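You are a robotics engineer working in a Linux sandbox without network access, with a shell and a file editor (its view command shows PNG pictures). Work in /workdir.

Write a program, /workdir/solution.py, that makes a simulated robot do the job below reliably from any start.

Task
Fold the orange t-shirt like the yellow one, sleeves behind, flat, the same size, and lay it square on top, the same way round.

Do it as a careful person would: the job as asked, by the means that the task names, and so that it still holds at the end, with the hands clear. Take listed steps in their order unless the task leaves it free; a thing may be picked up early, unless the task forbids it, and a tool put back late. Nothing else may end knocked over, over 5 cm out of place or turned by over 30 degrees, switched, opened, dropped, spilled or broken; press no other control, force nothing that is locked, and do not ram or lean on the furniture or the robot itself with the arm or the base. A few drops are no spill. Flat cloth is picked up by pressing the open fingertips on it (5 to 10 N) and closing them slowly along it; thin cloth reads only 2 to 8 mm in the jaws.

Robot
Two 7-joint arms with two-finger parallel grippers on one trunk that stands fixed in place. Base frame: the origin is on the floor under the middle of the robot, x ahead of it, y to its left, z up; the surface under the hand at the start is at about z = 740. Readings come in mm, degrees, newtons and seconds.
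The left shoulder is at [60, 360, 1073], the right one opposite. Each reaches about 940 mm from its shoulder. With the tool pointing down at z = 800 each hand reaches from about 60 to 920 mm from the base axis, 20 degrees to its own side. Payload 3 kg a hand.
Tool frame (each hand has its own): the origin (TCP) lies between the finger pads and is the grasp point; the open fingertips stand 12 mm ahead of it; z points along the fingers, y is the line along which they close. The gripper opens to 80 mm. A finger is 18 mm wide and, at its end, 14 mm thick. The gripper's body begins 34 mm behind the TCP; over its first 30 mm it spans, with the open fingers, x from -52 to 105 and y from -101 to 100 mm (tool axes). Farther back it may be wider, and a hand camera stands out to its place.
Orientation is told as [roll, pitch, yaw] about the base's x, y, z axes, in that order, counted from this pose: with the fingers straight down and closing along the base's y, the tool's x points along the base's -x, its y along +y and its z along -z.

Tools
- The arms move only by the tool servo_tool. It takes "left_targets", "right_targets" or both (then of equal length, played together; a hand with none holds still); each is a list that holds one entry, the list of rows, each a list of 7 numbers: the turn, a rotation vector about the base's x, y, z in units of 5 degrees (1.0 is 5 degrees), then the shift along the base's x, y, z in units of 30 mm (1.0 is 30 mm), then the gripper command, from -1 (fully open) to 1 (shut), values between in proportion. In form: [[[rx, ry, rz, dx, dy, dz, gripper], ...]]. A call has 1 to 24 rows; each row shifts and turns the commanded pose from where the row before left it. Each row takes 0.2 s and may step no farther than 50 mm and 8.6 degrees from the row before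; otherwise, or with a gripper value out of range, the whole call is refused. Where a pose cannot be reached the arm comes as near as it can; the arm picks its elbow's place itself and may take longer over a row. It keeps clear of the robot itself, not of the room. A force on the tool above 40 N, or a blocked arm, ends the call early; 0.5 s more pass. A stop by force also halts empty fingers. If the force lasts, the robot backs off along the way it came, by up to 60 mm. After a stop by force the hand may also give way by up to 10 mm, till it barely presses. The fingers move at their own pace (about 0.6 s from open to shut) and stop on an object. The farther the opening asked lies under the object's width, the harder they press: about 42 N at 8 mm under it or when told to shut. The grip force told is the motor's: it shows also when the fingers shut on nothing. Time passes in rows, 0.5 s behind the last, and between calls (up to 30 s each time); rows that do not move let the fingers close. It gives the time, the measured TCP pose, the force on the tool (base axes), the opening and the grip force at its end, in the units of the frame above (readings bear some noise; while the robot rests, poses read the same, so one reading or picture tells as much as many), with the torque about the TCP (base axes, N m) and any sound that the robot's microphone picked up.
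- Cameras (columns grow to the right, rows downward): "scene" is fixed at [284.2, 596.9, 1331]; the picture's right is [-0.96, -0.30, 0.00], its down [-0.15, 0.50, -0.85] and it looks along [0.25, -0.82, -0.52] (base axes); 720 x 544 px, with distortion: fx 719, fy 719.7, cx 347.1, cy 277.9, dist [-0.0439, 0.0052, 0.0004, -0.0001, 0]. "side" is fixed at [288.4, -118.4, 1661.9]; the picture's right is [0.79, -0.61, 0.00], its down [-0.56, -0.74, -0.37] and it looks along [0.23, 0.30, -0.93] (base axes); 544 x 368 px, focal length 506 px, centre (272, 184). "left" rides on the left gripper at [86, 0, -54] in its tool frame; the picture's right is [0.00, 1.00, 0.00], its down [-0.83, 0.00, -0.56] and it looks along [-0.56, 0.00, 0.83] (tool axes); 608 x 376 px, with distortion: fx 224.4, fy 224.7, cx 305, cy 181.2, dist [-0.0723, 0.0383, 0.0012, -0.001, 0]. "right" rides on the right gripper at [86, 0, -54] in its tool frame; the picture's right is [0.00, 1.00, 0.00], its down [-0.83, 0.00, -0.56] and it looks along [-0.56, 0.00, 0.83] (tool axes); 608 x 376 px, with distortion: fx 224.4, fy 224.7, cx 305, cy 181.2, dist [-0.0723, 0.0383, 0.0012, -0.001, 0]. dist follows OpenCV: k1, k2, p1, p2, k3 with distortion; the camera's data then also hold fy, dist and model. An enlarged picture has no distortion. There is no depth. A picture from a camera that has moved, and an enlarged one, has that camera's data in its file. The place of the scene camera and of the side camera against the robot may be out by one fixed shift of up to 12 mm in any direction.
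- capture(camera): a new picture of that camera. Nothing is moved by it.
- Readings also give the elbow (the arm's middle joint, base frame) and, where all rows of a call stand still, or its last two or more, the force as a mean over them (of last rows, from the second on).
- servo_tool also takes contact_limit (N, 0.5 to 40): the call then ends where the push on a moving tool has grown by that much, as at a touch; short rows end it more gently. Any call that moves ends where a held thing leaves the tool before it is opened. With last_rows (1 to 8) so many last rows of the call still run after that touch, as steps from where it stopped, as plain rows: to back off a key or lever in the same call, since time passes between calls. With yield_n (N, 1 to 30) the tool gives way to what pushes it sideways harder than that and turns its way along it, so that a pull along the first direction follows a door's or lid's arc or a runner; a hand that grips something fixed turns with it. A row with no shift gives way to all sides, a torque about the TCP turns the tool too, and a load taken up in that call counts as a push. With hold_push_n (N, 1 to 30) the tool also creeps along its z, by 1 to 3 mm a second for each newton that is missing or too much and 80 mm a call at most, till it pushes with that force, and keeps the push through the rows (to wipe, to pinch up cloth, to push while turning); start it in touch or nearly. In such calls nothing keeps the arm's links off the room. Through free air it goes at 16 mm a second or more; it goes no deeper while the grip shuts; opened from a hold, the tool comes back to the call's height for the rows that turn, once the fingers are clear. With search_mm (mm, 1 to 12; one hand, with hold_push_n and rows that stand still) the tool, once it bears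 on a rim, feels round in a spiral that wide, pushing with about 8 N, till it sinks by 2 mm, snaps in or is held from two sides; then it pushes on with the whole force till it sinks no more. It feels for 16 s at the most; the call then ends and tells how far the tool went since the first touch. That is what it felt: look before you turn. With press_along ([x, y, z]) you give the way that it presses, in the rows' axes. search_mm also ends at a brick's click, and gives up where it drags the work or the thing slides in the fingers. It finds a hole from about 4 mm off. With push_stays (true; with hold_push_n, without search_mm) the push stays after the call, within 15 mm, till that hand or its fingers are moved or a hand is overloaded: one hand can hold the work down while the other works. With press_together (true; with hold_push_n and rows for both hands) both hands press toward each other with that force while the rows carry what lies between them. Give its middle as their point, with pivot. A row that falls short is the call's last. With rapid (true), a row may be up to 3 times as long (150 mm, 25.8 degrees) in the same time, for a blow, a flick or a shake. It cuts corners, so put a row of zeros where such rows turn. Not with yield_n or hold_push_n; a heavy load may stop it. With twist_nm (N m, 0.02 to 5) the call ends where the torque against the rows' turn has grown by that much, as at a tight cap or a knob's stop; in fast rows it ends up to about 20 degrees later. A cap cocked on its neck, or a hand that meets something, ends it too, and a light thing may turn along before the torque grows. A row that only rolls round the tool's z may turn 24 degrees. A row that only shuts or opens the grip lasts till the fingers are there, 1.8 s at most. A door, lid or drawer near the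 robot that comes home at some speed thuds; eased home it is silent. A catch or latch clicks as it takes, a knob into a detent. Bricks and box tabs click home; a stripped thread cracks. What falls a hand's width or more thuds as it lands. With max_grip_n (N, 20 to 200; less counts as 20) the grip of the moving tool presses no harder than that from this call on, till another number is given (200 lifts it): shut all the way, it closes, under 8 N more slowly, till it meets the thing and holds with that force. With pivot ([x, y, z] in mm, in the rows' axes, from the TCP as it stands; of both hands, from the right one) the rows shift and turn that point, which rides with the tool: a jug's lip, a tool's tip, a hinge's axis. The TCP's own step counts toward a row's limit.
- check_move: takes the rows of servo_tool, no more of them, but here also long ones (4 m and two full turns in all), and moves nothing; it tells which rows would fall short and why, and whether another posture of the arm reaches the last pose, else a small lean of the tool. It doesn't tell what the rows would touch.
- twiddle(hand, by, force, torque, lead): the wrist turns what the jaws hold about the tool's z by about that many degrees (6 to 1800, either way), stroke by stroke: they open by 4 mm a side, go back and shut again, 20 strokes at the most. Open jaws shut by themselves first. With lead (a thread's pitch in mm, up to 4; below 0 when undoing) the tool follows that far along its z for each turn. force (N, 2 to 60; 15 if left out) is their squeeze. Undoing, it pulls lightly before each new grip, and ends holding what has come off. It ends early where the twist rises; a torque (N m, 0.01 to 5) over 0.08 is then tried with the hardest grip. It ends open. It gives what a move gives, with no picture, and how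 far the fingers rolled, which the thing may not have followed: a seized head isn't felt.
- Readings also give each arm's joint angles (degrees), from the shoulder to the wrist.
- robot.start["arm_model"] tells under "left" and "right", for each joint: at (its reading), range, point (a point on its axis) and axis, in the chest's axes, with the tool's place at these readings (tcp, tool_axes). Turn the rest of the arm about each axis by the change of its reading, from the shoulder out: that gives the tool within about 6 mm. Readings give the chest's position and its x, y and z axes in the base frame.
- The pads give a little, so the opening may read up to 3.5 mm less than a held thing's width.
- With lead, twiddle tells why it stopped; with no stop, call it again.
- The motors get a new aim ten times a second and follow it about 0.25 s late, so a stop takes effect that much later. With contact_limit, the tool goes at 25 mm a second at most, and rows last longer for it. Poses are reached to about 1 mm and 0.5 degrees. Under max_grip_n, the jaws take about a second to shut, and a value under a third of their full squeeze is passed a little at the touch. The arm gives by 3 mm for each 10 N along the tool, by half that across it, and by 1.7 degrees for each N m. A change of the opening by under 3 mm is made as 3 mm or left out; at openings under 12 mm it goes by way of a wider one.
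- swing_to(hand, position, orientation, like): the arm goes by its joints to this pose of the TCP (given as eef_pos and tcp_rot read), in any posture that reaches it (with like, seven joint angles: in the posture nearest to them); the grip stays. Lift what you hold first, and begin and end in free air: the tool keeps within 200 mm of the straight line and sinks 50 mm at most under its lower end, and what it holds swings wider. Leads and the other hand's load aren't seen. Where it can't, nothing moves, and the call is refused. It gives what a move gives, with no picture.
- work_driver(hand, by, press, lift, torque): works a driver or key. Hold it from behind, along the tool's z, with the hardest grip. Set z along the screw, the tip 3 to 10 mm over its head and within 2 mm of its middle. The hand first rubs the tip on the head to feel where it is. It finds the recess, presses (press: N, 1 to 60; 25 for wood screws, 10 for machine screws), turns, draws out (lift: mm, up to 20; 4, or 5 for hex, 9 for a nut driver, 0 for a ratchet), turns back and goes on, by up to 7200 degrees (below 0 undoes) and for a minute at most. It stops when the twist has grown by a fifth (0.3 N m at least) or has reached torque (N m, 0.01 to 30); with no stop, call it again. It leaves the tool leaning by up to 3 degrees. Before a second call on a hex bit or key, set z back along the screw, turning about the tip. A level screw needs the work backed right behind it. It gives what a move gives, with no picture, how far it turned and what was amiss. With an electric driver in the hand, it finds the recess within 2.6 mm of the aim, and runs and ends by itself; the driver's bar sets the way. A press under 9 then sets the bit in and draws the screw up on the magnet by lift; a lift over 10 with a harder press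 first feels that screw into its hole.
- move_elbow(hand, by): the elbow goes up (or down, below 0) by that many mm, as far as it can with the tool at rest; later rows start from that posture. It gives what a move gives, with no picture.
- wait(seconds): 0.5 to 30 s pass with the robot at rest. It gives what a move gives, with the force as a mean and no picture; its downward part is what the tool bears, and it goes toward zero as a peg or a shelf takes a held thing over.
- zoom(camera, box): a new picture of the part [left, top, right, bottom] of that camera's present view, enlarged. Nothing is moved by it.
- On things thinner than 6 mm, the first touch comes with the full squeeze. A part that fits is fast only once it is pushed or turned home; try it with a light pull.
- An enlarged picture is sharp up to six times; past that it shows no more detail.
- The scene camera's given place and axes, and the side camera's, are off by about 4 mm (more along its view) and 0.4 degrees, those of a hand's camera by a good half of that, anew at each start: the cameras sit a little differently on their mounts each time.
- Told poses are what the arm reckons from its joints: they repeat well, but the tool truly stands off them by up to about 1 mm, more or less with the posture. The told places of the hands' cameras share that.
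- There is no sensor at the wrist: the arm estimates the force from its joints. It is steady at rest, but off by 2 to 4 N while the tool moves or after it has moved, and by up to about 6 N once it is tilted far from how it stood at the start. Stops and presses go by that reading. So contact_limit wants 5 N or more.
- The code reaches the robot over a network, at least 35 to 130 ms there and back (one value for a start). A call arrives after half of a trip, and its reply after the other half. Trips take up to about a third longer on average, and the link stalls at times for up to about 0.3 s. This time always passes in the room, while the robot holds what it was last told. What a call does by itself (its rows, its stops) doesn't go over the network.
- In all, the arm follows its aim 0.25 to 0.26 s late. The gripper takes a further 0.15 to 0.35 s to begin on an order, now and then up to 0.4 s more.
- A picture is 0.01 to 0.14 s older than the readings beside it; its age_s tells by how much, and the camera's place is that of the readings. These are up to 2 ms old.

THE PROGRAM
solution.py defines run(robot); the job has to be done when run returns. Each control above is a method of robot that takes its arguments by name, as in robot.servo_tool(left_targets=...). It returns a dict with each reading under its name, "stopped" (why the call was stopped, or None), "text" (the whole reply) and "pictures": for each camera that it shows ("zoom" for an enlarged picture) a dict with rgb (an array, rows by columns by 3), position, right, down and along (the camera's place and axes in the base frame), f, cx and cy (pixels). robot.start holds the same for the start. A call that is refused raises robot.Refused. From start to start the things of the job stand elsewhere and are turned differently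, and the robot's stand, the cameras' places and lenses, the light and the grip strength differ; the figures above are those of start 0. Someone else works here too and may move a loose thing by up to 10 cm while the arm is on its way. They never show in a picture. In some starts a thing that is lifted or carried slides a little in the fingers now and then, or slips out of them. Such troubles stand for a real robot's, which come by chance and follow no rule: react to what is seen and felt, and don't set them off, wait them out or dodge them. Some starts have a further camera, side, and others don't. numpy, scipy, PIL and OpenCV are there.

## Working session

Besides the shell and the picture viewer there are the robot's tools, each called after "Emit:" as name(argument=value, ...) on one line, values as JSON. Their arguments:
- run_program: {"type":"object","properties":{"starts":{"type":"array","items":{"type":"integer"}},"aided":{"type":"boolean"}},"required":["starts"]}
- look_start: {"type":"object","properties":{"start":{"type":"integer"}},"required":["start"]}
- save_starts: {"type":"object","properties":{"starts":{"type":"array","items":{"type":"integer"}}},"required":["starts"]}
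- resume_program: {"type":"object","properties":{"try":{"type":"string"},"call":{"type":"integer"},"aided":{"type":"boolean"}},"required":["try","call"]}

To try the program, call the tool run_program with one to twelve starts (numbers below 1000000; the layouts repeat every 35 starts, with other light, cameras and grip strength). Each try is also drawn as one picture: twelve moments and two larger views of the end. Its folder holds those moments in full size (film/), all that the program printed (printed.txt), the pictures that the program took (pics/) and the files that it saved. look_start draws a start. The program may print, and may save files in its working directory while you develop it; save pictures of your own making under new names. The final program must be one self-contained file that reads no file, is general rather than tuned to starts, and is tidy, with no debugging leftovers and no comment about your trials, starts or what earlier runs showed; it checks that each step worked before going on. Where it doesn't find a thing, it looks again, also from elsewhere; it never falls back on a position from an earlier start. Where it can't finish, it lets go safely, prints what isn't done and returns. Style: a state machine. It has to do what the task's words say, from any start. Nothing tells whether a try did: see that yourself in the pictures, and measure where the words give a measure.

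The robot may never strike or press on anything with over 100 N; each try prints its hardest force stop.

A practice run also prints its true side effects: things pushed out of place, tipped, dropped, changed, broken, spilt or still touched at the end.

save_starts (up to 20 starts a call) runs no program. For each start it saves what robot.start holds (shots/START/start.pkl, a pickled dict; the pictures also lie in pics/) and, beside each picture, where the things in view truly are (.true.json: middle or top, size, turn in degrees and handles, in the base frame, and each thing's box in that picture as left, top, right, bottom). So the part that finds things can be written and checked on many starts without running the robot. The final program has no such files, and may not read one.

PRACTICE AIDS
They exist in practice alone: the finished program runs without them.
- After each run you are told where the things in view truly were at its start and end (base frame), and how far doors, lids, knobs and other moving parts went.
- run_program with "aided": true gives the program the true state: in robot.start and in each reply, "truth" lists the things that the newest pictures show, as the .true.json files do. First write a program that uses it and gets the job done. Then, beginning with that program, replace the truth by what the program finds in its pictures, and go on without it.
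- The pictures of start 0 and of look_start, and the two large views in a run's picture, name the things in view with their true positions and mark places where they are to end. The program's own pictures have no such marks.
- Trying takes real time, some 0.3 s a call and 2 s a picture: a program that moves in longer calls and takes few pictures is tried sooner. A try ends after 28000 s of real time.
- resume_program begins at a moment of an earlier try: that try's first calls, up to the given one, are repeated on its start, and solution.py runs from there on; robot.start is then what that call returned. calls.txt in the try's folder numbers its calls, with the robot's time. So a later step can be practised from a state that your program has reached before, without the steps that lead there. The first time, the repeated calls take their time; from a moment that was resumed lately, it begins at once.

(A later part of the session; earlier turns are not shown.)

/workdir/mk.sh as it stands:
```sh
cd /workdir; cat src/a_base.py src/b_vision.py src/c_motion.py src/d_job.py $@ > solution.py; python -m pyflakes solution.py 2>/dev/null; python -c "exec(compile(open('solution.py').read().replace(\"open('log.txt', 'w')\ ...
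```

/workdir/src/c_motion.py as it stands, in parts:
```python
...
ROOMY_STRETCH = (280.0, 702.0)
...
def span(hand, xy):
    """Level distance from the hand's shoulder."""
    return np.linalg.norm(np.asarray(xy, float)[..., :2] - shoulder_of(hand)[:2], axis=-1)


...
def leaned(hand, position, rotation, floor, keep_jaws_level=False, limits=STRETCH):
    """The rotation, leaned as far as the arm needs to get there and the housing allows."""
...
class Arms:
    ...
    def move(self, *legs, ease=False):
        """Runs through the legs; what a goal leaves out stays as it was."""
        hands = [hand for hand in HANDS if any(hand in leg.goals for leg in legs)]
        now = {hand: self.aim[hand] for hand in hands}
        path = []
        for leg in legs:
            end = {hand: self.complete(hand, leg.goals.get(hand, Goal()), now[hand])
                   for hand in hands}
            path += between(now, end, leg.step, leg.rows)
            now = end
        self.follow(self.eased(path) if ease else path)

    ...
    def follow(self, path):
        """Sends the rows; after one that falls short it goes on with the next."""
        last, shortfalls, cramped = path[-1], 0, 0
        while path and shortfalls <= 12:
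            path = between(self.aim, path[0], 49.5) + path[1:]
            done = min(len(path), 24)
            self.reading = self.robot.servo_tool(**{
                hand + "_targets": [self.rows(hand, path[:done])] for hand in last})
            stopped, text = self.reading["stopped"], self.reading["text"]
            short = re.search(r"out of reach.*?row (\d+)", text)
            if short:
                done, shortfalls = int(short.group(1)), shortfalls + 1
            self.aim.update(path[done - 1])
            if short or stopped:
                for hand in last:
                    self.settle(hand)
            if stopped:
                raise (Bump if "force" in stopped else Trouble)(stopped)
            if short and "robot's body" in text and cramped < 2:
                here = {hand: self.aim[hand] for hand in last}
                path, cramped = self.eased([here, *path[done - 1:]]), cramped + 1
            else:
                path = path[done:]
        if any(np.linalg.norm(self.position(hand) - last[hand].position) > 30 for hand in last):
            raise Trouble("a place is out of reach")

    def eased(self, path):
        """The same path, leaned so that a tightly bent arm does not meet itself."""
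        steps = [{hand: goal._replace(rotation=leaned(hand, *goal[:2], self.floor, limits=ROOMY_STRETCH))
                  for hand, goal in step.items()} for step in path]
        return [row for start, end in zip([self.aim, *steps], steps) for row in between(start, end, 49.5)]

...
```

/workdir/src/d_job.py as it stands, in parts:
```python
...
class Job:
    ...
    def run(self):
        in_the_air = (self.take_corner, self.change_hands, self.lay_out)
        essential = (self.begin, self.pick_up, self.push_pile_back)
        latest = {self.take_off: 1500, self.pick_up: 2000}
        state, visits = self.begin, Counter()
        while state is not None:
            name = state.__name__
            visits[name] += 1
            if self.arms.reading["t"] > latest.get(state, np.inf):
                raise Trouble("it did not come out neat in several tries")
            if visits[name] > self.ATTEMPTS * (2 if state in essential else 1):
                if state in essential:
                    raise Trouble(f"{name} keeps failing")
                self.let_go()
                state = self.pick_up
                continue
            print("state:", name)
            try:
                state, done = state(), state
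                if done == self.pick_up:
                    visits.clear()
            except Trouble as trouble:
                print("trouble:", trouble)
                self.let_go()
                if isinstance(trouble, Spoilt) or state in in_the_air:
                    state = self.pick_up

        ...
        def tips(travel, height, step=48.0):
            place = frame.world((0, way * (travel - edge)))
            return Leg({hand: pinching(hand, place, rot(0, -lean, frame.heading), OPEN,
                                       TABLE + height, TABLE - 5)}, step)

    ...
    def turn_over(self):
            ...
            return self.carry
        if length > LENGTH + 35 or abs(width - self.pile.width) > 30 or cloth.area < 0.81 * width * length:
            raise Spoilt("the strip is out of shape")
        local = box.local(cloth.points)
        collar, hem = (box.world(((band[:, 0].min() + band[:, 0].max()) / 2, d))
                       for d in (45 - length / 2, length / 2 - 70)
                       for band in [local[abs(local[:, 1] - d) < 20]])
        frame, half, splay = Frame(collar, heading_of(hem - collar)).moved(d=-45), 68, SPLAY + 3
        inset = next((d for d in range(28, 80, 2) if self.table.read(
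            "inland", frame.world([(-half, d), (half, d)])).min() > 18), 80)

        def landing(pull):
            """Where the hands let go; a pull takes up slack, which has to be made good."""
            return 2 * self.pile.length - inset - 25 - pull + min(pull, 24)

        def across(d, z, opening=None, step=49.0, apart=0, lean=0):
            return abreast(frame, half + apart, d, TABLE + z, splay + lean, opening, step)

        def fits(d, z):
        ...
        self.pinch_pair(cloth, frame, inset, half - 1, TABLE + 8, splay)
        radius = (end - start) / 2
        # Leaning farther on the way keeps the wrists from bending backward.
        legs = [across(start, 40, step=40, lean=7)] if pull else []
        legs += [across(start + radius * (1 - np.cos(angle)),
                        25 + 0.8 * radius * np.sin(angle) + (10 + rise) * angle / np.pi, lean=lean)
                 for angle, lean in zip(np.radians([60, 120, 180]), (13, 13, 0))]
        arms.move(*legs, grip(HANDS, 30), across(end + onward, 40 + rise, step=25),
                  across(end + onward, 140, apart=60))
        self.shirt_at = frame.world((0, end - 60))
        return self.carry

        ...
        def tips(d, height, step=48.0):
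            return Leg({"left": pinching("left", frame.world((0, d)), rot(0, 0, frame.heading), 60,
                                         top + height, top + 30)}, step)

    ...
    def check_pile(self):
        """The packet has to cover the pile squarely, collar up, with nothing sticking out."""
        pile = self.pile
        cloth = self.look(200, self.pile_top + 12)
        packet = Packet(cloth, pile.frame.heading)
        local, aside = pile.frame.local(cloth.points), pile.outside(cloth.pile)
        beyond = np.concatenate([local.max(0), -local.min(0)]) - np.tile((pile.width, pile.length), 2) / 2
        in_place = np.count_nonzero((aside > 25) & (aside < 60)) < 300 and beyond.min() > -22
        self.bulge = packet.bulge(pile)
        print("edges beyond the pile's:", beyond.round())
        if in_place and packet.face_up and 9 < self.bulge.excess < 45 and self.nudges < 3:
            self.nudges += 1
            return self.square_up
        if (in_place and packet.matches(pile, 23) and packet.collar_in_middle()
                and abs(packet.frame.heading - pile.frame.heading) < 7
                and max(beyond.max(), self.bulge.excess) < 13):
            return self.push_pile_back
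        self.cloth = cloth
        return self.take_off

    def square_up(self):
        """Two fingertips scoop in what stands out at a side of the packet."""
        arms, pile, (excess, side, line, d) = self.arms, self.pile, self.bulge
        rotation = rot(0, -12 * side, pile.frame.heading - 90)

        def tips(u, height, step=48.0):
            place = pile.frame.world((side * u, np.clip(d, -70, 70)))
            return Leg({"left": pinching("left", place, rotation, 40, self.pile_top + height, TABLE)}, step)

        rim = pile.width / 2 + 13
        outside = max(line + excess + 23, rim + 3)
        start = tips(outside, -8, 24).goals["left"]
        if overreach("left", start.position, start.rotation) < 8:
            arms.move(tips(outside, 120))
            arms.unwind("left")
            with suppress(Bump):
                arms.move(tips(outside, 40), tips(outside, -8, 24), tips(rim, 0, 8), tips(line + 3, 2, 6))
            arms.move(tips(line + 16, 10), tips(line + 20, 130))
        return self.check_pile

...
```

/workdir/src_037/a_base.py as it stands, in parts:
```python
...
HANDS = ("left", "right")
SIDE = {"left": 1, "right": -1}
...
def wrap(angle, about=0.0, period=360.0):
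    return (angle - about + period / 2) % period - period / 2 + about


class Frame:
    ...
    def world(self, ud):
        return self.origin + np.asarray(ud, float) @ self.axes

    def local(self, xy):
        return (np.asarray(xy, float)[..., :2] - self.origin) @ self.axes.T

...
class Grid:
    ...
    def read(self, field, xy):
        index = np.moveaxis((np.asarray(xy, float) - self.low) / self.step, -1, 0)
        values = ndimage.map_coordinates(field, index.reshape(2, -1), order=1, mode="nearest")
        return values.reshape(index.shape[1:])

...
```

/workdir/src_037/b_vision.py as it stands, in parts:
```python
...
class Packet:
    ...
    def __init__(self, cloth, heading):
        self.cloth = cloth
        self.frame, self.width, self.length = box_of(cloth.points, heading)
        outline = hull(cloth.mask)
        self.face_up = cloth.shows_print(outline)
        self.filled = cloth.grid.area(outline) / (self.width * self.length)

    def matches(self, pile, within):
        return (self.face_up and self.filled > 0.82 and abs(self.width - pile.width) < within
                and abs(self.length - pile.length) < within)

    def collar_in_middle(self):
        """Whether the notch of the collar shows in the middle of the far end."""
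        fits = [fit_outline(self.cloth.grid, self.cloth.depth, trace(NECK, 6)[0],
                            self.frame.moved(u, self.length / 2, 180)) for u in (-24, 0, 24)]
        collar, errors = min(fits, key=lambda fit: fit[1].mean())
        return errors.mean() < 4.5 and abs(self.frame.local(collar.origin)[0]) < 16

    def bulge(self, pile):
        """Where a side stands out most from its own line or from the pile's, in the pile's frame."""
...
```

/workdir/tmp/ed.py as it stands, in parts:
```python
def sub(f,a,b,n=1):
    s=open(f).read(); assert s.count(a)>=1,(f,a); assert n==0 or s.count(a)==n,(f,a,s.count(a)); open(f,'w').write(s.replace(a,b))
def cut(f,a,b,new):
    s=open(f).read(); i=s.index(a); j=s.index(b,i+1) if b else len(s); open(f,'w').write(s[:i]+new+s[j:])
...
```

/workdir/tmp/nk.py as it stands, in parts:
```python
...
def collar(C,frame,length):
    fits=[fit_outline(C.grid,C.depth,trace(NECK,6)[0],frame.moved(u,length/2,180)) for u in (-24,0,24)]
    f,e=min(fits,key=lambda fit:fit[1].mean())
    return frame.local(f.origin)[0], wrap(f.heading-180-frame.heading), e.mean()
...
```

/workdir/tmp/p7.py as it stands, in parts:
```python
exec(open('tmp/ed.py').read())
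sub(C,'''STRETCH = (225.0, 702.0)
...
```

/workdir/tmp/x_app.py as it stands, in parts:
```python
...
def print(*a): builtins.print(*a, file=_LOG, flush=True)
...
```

```bash
cd /workdir; cat runs/042_*/log.txt | grep -v '^trouble' | sort -s -k1,1n | sed 's/, / /g; s/rep . //' | cut -c1-190
```

```text
0 (250 -140 0) ease 0 70 [[144 2 -16] [170 33 -17]] [[115 -13 16] [135 15 24]] (6.3 2.8) [] 
0 (250 -140 0) ease 1 70 [[144 -11 -16] [170 34 -17]] [[114 -27 19] [134 31 28]] (7.1 3.0) [False] 
0 (250 -140 0) ease 0 70 [[142 -32 -16] [165 62 -20]] [[111 -43 23] [134 28 26]] (8.0 2.8) [] 
0 (250 -140 0) ease 1 70 [[136 -62 -19] [167 56 -19]] [[111 -50 26] [133 42 31]] (7.7 4.3) [False] 
0 (250 -140 0) ease 0 70 [[131 -106 16] [165 63 -21]] [[110 -60 30] [134 27 26]] (6.2 3.1) [] 
0 (250 -140 0) ease 1 70 [[133 -108 27] [161 106 30]] [[109 -67 35] [129 79 62]] (7.9 3.8) [False] 
1 (235 -150 -4) ease 0 70 [[136 58 -15] [165 -66 7]] [[109 31 21] [140 -18 22]] (6.3 5.7) [True] 
1 (235 -150 -4) ease 1 70 None [[142 26 -13] [169 35 4]] None [] FAIL stopped in row 5 (left hand): the arm was blocked (arm near 
1 (235 -150 -4) ease 0 70 [[138 -49 -14] [170 24 0]] [[107 -50 28] [134 72 50]] (8.7 3.8) [] 
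1 (235 -150 -4) ease 1 70 [[128 -102 6] [171 -20 -1]] [[106 -55 31] [135 72 49]] (9.5 5.3) [False] 
1 (235 -150 -4) ease 0 70 [[131 -105 23] [171 4 0]] [[106 -64 35] [139 36 25]] (8.8 5.5) [] 
1 (235 -150 -4) ease 1 70 [[132 -108 32] [169 37 0]] [[106 -70 40] [134 71 50]] (7.9 5.0) [False] 
2 (250 -180 5) ease 0 70 [[139 26 -16] [161 89 18]] [[115 8 12] [129 44 39]] (6.3 2.1) [] 
2 (250 -180 5) ease 1 70 [[140 10 -16] [161 88 16]] [[115 -12 12] [130 44 38]] (6.3 2.5) [False] 
2 (250 -180 5) ease 0 70 [[141 -3 -16] [161 91 22]] [[115 -24 14] [129 48 42]] (7.3 2.2) [] 
2 (250 -180 5) ease 1 70 [[137 -41 -18] [161 91 24]] [[112 -54 22] [129 53 44]] (8.0 2.7) [False] 
2 (250 -180 5) ease 0 70 [[128 -109 21] [162 90 23]] [[111 -64 27] [129 50 42]] (6.5 2.8) [] 
2 (250 -180 5) ease 1 70 [[129 -111 28] [161 89 21]] [[110 -69 30] [129 48 41]] (6.3 3.0) [False] 
3 (235 -185 3) ease 0 70 [[140 5 -16] [164 100 42]] [[114 -15 12] [130 74 62]] (8.3 2.8) [] 
3 (235 -185 3) ease 1 70 [[138 -28 -16] [165 102 42]] [[111 -45 19] [130 74 62]] (8.9 2.8) [False] 
3 (235 -185 3) ease 0 70 [[122 -109 -1] [165 102 40]] [[109 -63 28] [130 74 61]] (8.9 2.9) [] 
3 (235 -185 3) ease 1 70 [[127 -107 21] [164 102 42]] [[109 -64 28] [130 75 62]] (9.7 2.8) [False] 
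3 (235 -185 3) ease 0 70 [[128 -108 28] [164 101 41]] [[108 -70 33] [130 74 61]] (8.7 2.1) [] 
3 (235 -185 3) ease 1 70 [[128 -110 33] [164 100 41]] [[108 -74 36] [130 74 62]] (8.8 2.6) [False] 
4 (240 70 5) ease 0 48 [[155 -123 10] [137 121 4]] [[106 -165 -33] [113 42 27]] (9.5 3.9) [] FAIL a place is out of reach
4 (240 70 5) ease 1 48 [[171 -21 -23] [137 121 3]] [[134 -32 21] [113 40 27]] (9.6 4.4) [False] 
4 (240 70 5) ease 0 48 [[171 21 -24] [137 121 3]] [[135 -25 19] [113 39 28]] (8.1 2.4) [] 
4 (240 70 5) ease 1 48 [[171 21 -25] [136 122 4]] [[134 36 21] [113 40 27]] (8.8 3.5) [False] 
4 (240 70 5) ease 0 48 [[159 -116 27] [137 123 4]] [[106 -165 -33] [113 41 27]] (13.7 4.4) [] FAIL a place is out of reach
4 (240 70 5) ease 1 48 [[171 -18 -23] [137 122 4]] [[134 -32 21] [113 40 27]] (10.4 3.6) [False] 
5 (225 75 4) ease 0 66 [[167 49 -28] [153 -20 -20]] [[139 28 17] [119 -38 22]] (7.8 3.0) [] 
5 (225 75 4) ease 1 66 [[160 114 29] [154 14 -20]] [[138 38 20] [122 -1 16]] (9.9 4.0) [False] 
5 (225 75 4) ease 0 66 [[172 -3 -22] [151 41 -22]] [[173 -22 -14] [152 37 -14]] (7.1 1.6) [] FAIL stopped in row 3 (left hand): the arm was blocked (arm near 
5 (225 75 4) ease 1 66 [[159 115 28] [139 -115 12]] [[133 85 57] [117 -55 30]] (9.0 3.3) [False] 
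5 (225 75 4) ease 0 66 [[160 114 28] [148 -53 -25]] [[133 84 57] [118 -46 25]] (11.4 3.0) [] 
5 (225 75 4) ease 1 66 [[171 -19 -23] [152 -34 -21]] [[139 -36 19] [118 -50 26]] (8.6 4.3) [False] 
6 (240 -100 0) ease 0 64 [[146 48 -24] [166 53 -23]] [[119 28 18] [134 27 24]] (6.8 2.3) [] 
6 (240 -100 0) ease 1 64 [[145 54 -26] [171 -18 -19]] [[119 29 18] [134 -24 23]] (6.1 3.5) [False] 
6 (240 -100 0) ease 0 64 [[146 47 -23] [171 -4 -18]] [[119 26 18] [134 -29 24]] (6.1 3.1) [] 
6 (240 -100 0) ease 1 64 [[147 47 -23] [156 115 9]] [[119 24 17] [132 49 32]] (6.7 3.0) [False] 
6 (240 -100 0) ease 0 64 [[146 49 -24] [156 115 8]] [[119 28 18] [132 46 30]] (7.5 2.9) [] 
6 (240 -100 0) ease 1 64 [[145 55 -26] [155 118 5]] [[119 29 18] [133 44 29]] (7.0 3.8) [False] 
7 (225 -110 0) ease 0 70 [[139 -114 32] [165 -64 -17]] [[116 -71 35] [138 29 22]] (8.4 5.4) [] 
7 (225 -110 0) ease 1 70 [[140 -116 38] [172 -7 -13]] [[116 -76 39] [139 -11 20]] (7.9 4.4) [False] 
7 (225 -110 0) ease 0 70 [[140 -115 37] [172 -7 -13]] [[117 -75 38] [138 33 24]] (8.2 4.7) [] 
7 (225 -110 0) ease 1 70 [[140 -115 35] [172 0 -12]] [[117 -74 37] [139 6 20]] (8.1 4.2) [False] 
7 (225 -110 0) ease 0 70 [[141 -116 41] [172 -6 -13]] [[117 -79 42] [137 33 24]] (7.0 4.0) [] 
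7 (225 -110 0) ease 1 70 [[142 -117 44] [165 -62 -17]] [[117 -77 41] [136 49 30]] (7.9 6.2) [False] 
8 (260 -130 3) ease 0 60 [[143 40 -20] [156 108 8]] [[115 20 17] [127 34 32]] (6.1 2.2) [] 
8 (260 -130 3) ease 1 60 [[143 38 -20] [155 109 5]] [[115 19 17] [127 36 33]] (7.0 2.8) [False] 
8 (260 -130 3) ease 0 60 [[145 30 -19] [157 105 14]] [[116 12 16] [126 44 36]] (7.0 2.3) [] 
8 (260 -130 3) ease 1 60 [[145 23 -18] [158 106 18]] [[116 6 16] [125 51 40]] (7.4 3.3) [False] 
8 (260 -130 3) ease 0 60 [[145 23 -18] [158 105 19]] [[116 6 15] [125 51 39]] (6.9 2.9) [] 
8 (260 -130 3) ease 1 60 [[145 22 -18] [157 104 17]] [[116 5 15] [125 51 40]] (5.9 3.1) [False] 
9 (230 50 0) ease 0 28 [[153 125 6] [160 29 -31]] [[125 56 34] [122 7 18]] (6.6 2.8) [] 
9 (230 50 0) ease 1 28 [[155 121 9] [160 30 -31]] [[125 62 38] [122 11 18]] (6.6 3.5) [False] 
9 (230 50 0) ease 0 28 [[172 -3 -22] [161 -19 -29]] [[129 25 22] [118 -54 30]] (6.9 4.8) [] 
9 (230 50 0) ease 1 28 [[170 32 -24] [159 35 -33]] [[128 38 25] [122 15 18]] (8.8 4.2) [False] 
9 (230 50 0) ease 0 28 [[152 129 4] [159 36 -33]] [[126 52 31] [122 14 18]] (6.7 2.7) [] 
9 (230 50 0) ease 1 28 [[154 124 7] [159 34 -32]] [[125 59 35] [122 14 18]] (7.6 3.6) [False] 
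10 (245 -165 0) ease 0 70 [[140 23 -14] [162 94 17]] [[112 8 16] [133 48 36]] (6.2 2.7) [] 
10 (245 -165 0) ease 1 70 [[140 16 -14] [162 93 14]] [[112 0 16] [134 46 35]] (6.5 2.9) [False] 
10 (245 -165 0) ease 0 70 [[141 8 -14] [162 94 19]] [[112 -6 16] [133 51 37]] (7.3 2.1) [] 
10 (245 -165 0) ease 1 70 [[141 1 -14] [162 94 23]] [[112 -13 17] [132 54 40]] (7.2 3.4) [False] 
10 (245 -165 0) ease 0 70 [[141 -16 -14] [162 94 21]] [[111 -31 19] [132 53 39]] (7.9 2.8) [] 
10 (245 -165 0) ease 1 70 [[124 -107 -3] [162 94 19]] [[108 -57 29] [133 51 38]] (9.9 4.0) [False] 
11 (220 90 5) ease 0 70 [[171 -15 -12] [152 0 -18]] [[140 45 22] [120 -13 18]] (7.0 4.7) [] 
11 (220 90 5) ease 1 70 [[171 -15 -12] [152 8 -18]] [[144 -12 15] [120 -7 17]] (7.0 3.9) [False] 
11 (220 90 5) ease 0 70 [[169 -38 -12] [150 26 -19]] [[142 31 18] [120 12 18]] (8.5 4.4) [] 
11 (220 90 5) ease 1 70 [[168 -41 -13] [149 -40 -20]] [[143 -24 16] [116 -53 28]] (8.7 4.6) [False] 
11 (220 90 5) ease 0 70 [[153 -114 -5] [147 -51 -22]] [[108 -164 -33] [116 -52 28]] (8.7 2.9) [] 
11 (220 90 5) ease 1 70 [[155 -107 -4] [147 -48 -21]] [[140 -45 22] [116 -56 30]] (10.6 4.9) [False] 
```

```bash
cd /workdir && cat > tmp/p8.py <<'E'
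exec(open('tmp/ed.py').read())
sub(C,"self.follow(self.eased(path) if ease else path)","self.follow(self.eased(path, self.floor + 35) if ease else path)")
sub(C,"self.eased([here, *path[done - 1:]]), cramped + 1","self.eased([here, *path[done - 1:]], self.floor), cramped + 1")
sub(C,"def eased(self, path):","def eased(self, path, floor):")
sub(C,"leaned(hand, *goal[:2], self.floor, limits=ROOMY_STRETCH)","leaned(hand, *goal[:2], floor, limits=ROOMY_STRETCH)")
sub(D,'''        inset = next((d for d in range(28, 80, 2) if self.table.read(
            "inland", frame.world([(-half, d), (half, d)])).min() > 18), 80)
''','''        on_table = next((d for d in range(28, 80, 2) if self.table.read(
            "inland", frame.world([(-half, d), (half, d)])).min() > 18), 80)
        off_shoulders = next((d for d in range(28, 64, 2) if all(
            span(hand, frame.world((SIDE[hand] * half, d))) > 305 for hand in HANDS)), 64)
        inset = max(on_table, off_shoulders)
''')
sub(D,'''                  across(end + onward, 140, apart=60))
''','''                  across(end + onward, 140, apart=60), ease=True)
''')
cut(D,'''        self.bulge = packet.bulge(pile)
''','''        self.cloth = cloth
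        return self.take_off''','''        self.bulge = packet.bulge(pile)
        print("edges beyond the pile's:", beyond.round())
        if in_place and packet.face_up and packet.collar_in_middle():
            if 9 < self.bulge.excess < 45 and self.nudges < 3:
                return self.square_up
            if (packet.matches(pile, 23) and abs(packet.frame.heading - pile.frame.heading) < 7
                    and beyond.max() < 14.5 and self.bulge.excess < 13):
                return self.push_pile_back
''')
sub(D,'''        """Two fingertips scoop in what stands out at a side of the packet."""
''','''        """Two fingertips scoop in what stands out at a side of the packet, each time farther."""
''')
sub(D,'''        rim = pile.width / 2 + 13
''','''        rim, inside = pile.width / 2 + 13, line + 3 - 7 * self.nudges
        self.nudges += 1
''')
sub(D,"tips(rim, 0, 8), tips(line + 3, 2, 6))","tips(rim, 0, 8), tips(inside, 2, 6))")
sub(B,'''        return errors.mean() < 4.5 and abs(self.frame.local(collar.origin)[0]) < 16
''','''        return (errors.mean() < 4.5 and abs(self.frame.local(collar.origin)[0]) < 20
                and abs(wrap(collar.heading - self.frame.heading, 0, 180)) < 9)
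''')
sub(D,"{self.take_off: 1500, self.pick_up: 2000}","{self.take_off: 1300, self.pick_up: 1700}")
E
python tmp/p8.py; sed -n 80,180p src/a_base.py; sed -n 1,150p src/b_vision.py
```

```text
    def __init__(self, origin, heading):
        self.origin = np.array(origin[:2], float)
        self.heading = float(heading)
        self.axes = np.array([direction(heading + 90), direction(heading)])

    def world(self, ud):
        return self.origin + np.asarray(ud, float) @ self.axes

    def local(self, xy):
        return (np.asarray(xy, float)[..., :2] - self.origin) @ self.axes.T

    def at(self, u, d, z):
        return vec(*self.world((u, d)), z)

    def moved(self, u=0.0, d=0.0, turn=0.0):
        return Frame(self.world((u, d)), self.heading + turn)


class Grid:
    """A level raster of points in the base frame."""

    def __init__(self, low, high, step):
        self.low, self.step = vec(*low), step
        ranges = [np.arange(a, b, step) for a, b in zip(low, high)]
        self.xy = np.stack(np.meshgrid(*ranges, indexing="ij"), -1).astype(float)

    @classmethod
    def around(cls, centre, radius, step=2.0):
        return cls(vec(*centre[:2]) - radius, vec(*centre[:2]) + radius, step)

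    def points(self, z):
        return np.dstack([self.xy, np.full(self.xy.shape[:2], z)])

    def read(self, field, xy):
        index = np.moveaxis((np.asarray(xy, float) - self.low) / self.step, -1, 0)
        values = ndimage.map_coordinates(field, index.reshape(2, -1), order=1, mode="nearest")
        return values.reshape(index.shape[1:])

    def depth(self, mask):
        """Signed distance to the mask's outline, positive inside."""
        inside, outside = (cv2.distanceTransform(np.uint8(m), cv2.DIST_L2, 5)
                           for m in (mask, ~mask))
        return np.clip(np.where(mask, inside - 0.5, 0.5 - outside), -1e3, 1e3) * self.step

    def area(self, mask):
        return np.count_nonzero(mask) * self.step ** 2


def opened(mask, size):
    kernel = cv2.getStructuringElement(cv2.MORPH_ELLIPSE, (size, size))
    return cv2.morphologyEx(np.uint8(mask), cv2.MORPH_OPEN, kernel) > 0


def grown(mask, size):
    kernel = cv2.getStructuringElement(cv2.MORPH_ELLIPSE, (size, size))
    return cv2.dilate(np.uint8(mask), kernel) > 0


def largest(mask):
    labels, count = ndimage.label(mask)
    if count == 0:
        return mask
    return labels == 1 + np.argmax(np.bincount(labels.ravel())[1:])


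def hull(mask):
    filled = np.zeros(mask.shape, np.uint8)
    if mask.any():
        cv2.fillConvexPoly(filled, cv2.convexHull(cv2.findNonZero(np.uint8(mask))), 1)
    return filled > 0


def box_of(points, heading):
    """The tightest rectangle: a frame at its middle, near the heading; width; length."""
    angle = cv2.minAreaRect(np.float32(points))[2]
    frame = Frame(points[0], wrap(angle, heading, 90))
    local = frame.local(points)
    low, high = local.min(0), local.max(0)
    return frame.moved(*(low + high) / 2), *(high - low)


def trace(corners, spacing=12.0):
    """Points along an outline that has the cloth on its right, with outward normals."""
    points, normals = [], []
    for a, b in zip(np.array(corners[:-1], float), np.array(corners[1:], float)):
        count = max(1, round(np.linalg.norm(b - a) / spacing))
        along = unit(b - a)
        points += [a + (b - a) * (k + 0.5) / count for k in range(count)]
        normals += [(-along[1], along[0])] * count
    return np.array(points), np.array(normals)


def fit_outline(grid, depth, outline, frame):
    """Slides and turns the frame till the outline lies on the mask's edge."""
    def misfit(change):
        return grid.read(depth, frame.moved(*change).world(outline))

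    best = optimize.least_squares(misfit, np.zeros(3), loss="cauchy", f_scale=4.0,
                                  x_scale=(1, 1, 0.3))
    return frame.moved(*best.x), np.abs(best.fun)


# ---------------------------------------------------------------- vision

class View:
    """A hand camera's picture as colour cues.

    red is 0 for wood and for grey things, high for orange and low for yellow and green;
    warm is higher for wood than for grey things, and highest for dyed cloth;
    rich is high where a warm colour is also bright, as on the table against the floor;
    orange is above 0 on the shirt as it lies on the table;
    dyed is above 0 on the shirt as it hangs before the walls, however dark it is.
    """

    def __init__(self, picture, neutral=None):
        self.picture = picture
        smooth = cv2.GaussianBlur(np.float32(picture["rgb"]), (0, 0), 0.8)
        r, g, b = np.log(smooth + 4).transpose(2, 0, 1)
        red = r - g + 0.6 * np.maximum(b - g, -0.75)
        rich = np.log(np.maximum(smooth[..., 0] - smooth[..., 2], 4))
        self.neutral = np.median(red) if neutral is None else neutral
        red -= self.neutral
        self.cues = {"red": red, "warm": r - b, "rich": rich,
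                     "orange": np.minimum.reduce([red - 0.15, (r - b - 0.7) / 2, r - 3.4]),
                     "dyed": np.minimum(r - g - self.neutral - 0.46, (r - b - 1.0) / 2)}

    def read(self, points, *names):
        """Which of the points the fingers leave in sight, and the named cues there."""
        pic = self.picture
        ray = np.asarray(points, float) - pic["position"]
        x, y, z = (ray @ np.asarray(pic[axis]) for axis in ("right", "down", "along"))
        ahead = z > 1
        x, y = x / np.where(ahead, z, 1), y / np.where(ahead, z, 1)
        r2 = x * x + y * y
        hidden = (y > 0.72) | ((y > 0.22) & (abs(x) > 0.27) & (abs(x) < 0.62 + y))
        k1, k2, p1, p2, k3 = pic.get("dist", (0, 0, 0, 0, 0))
        scale = 1 + r2 * (k1 + r2 * (k2 + r2 * k3))
        col = pic["cx"] + pic["f"] * (x * scale + 2 * p1 * x * y + p2 * (r2 + 2 * x * x))
        row = pic["cy"] + pic.get("fy", pic["f"]) * (
            y * scale + p1 * (r2 + 2 * y * y) + 2 * p2 * x * y)
        rows, cols = pic["rgb"].shape[:2]
        seen = (ahead & ~hidden & (r2 < 3) & (col > 1) & (col < cols - 2)
                & (row > 1) & (row < rows - 2))
        return seen, *(ndimage.map_coordinates(self.cues[name], [row, col], order=1,
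                                               mode="nearest") for name in names)


def is_pile(red):
    return red < -0.12


class Cloth:
    """The orange shirt as it lies, seen from above."""

    def __init__(self, view, centre, z):
        self.grid = Grid.around(centre, 400)
        seen, orange, red = view.read(self.grid.points(z), "orange", "red")
        self.orange = largest(opened(seen & (orange > 0), 3))
        self.pile = self.grid.xy[opened(seen & is_pile(red), 7)]
        self.mask = ndimage.binary_fill_holes(self.orange)
        self.face_up = self.shows_print(self.mask)
        self.area = self.grid.area(self.mask)
        self.points = self.grid.xy[self.mask]
        self.depth = self.grid.depth(self.mask)
        self.whole = not (grown(self.mask, 5) & ~ndimage.binary_erosion(seen)).any()

    def shows_print(self, within):
        return self.grid.area(opened(within & ~self.orange, 11)) > 1200

    def middle(self):
        return (self.points.min(0) + self.points.max(0)) / 2

    def still_at(self, view, place):
        """Whether a close view shows cloth and bare table round the place as before."""
        near = np.linalg.norm(self.grid.xy - place[:2], axis=-1) < 70
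        seen, orange = view.read(self.grid.points(place[2])[near], "orange")
        cloth = seen & self.orange[near] & (self.depth[near] > 10)
        bare = seen & (self.depth[near] < -25)
        changed = (cloth & (orange <= 0)) | (bare & (orange > 0))
        return changed.sum() <= 0.3 * (cloth | bare).sum()

    def find(self, shape):
        """Where a shape with one sleeve lies: frame of the collar, side of the sleeve, misfit."""
        coarse = self.grid.xy[::4, ::4][self.depth[::4, ::4] > -30]
        origins = coarse[abs(self.grid.read(self.depth, coarse)) < 30]
        points, normals = trace(shape, 24)
        probes = np.vstack([points - 10 * normals, points + 10 * normals])
        wanted = np.repeat([10.0, -10.0], len(points))
        found = []
        for side in (1, -1):
            scores = []
            for heading in range(0, 360, 4):
                places = origins[:, None] + Frame((0, 0), heading).world(probes * (side, 1))
                cost = np.minimum(abs(self.grid.read(self.depth, places) - wanted), 15).mean(1)
                scores.append((cost.min(), heading, origins[np.argmin(cost)]))
            _, heading, origin = min(scores, key=lambda score: score[0])
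            outline = trace(shape, 8)[0] * (side, 1)
            frame, errors = fit_outline(self.grid, self.depth, outline, Frame(origin, heading))
            found.append((frame, side, np.minimum(errors, 15).mean()))
        return min(found, key=lambda fit: fit[2])

    def find_body(self, guess):
        """Frame of the collar from the sides and the hem, and the misfit of each point."""
        return fit_outline(self.grid, self.depth, trace(BODY, 10)[0], guess)

    def blunt_end(self):
        """Of a shirt drawn out by its diagonal, a place at the sleeve's end and its heading."""
        centred = self.points - self.points.mean(0)
        along = np.linalg.eigh(centred.T @ centred)[1][:, 1]
        ends = []
        for way in (along, -along):
            reach = centred @ way
            ends.append((np.count_nonzero(reach > reach.max() - 60),
                         self.points[reach > reach.max() - 36].mean(0), heading_of(way)))
        return max(ends, key=lambda end: end[0])[1:]

    def loose_corners(self):
        """Places just inside corners that stand out, with their headings; the far side first."""
        centred = self.points - self.points.mean(0)
        across = np.linalg.eigh(centred.T @ centred)[1][:, 0]
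        far_side = wrap(heading_of(across), 0, 180)
        for heading in far_side + vec(0, 90, -90, 180, 45, -45, 135, -135):
            tip = self.points[np.argmax(centred @ direction(heading))]
            near = self.points[np.linalg.norm(self.points - tip, axis=1) < 45]
            yield tip + 18 * unit(near.mean(0) - tip), heading


class Table:
    """Where the table top is, and how far each place is from its edge and from things."""

    def __init__(self, views, earlier=None):
        self.grid = Grid((100, -800), (1250, 800), 4.0)
        wood, orange, yellow, sighted = np.zeros((4, *self.grid.xy.shape[:2]), bool)
        points = self.grid.points(TABLE)
        for view in views:
            seen, red, cue = view.read(points, "red", "orange")
            orange |= opened(seen & (cue > 0), 5)
            yellow |= opened(seen & is_pile(red), 5)
            sighted |= seen
        orange = hull(largest(orange))
        for view in views:
            wood |= self.bare_wood(grown(orange, 61), *view.read(points, "red", "warm", "rich"))
        top = earlier.inland > 0 if earlier else hull(opened(wood, 7) | orange)
        covered = top & sighted & ~wood
        pile = largest(opened(covered & yellow, 15))
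        # Narrow patches that are not wood are the arms' shadows.
        others = covered & ~grown(orange, 11) & ~grown(pile, 15)
        tall = opened(others, 11) & grown(opened(others, 27), 21)
        self.inland = self.grid.depth(top)
        self.room = self.grid.depth(~(tall | (grown(pile, 9) & ~wood)))
```

```bash
cd /workdir && sh mk.sh && wc -l solution.py && python tmp/mock.py 2>&1 | tail -20; awk '{ if (length($0)>110) print FILENAME": "FNR": "length($0) }' solution.py; python -m pyflakes solution.py 2>&1 | head
```

```text
1440 solution.py
edges beyond the pile's: [  2. -20.  12.   9.]
state: square_up
state: check_pile
edges beyond the pile's: [  2. -20.  12.   9.]
state: push_pile_back
state: push_pile_back
state: push_pile_back
state: push_pile_back
state: push_pile_back
Traceback (most recent call last):
  File "/workdir/tmp/mock.py", line 37, in <module>
    DOUBLE=True; r=Fake(); run(r); print(r.t)
                           ~~~^^^
  File "<string>", line 1436, in run
  File "<string>", line 834, in run
  File "<string>", line 1425, in push_pile_back
  File "/workdir/tmp/mock.py", line 31, in look
    s.view_from_above(s.shirt_at,radius,z); l=seq.pop(0)
                                              ~~~~~~~^^^
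IndexError: pop from empty list
solution.py: 1059: 112
python3.13: No module named pyflakes
```

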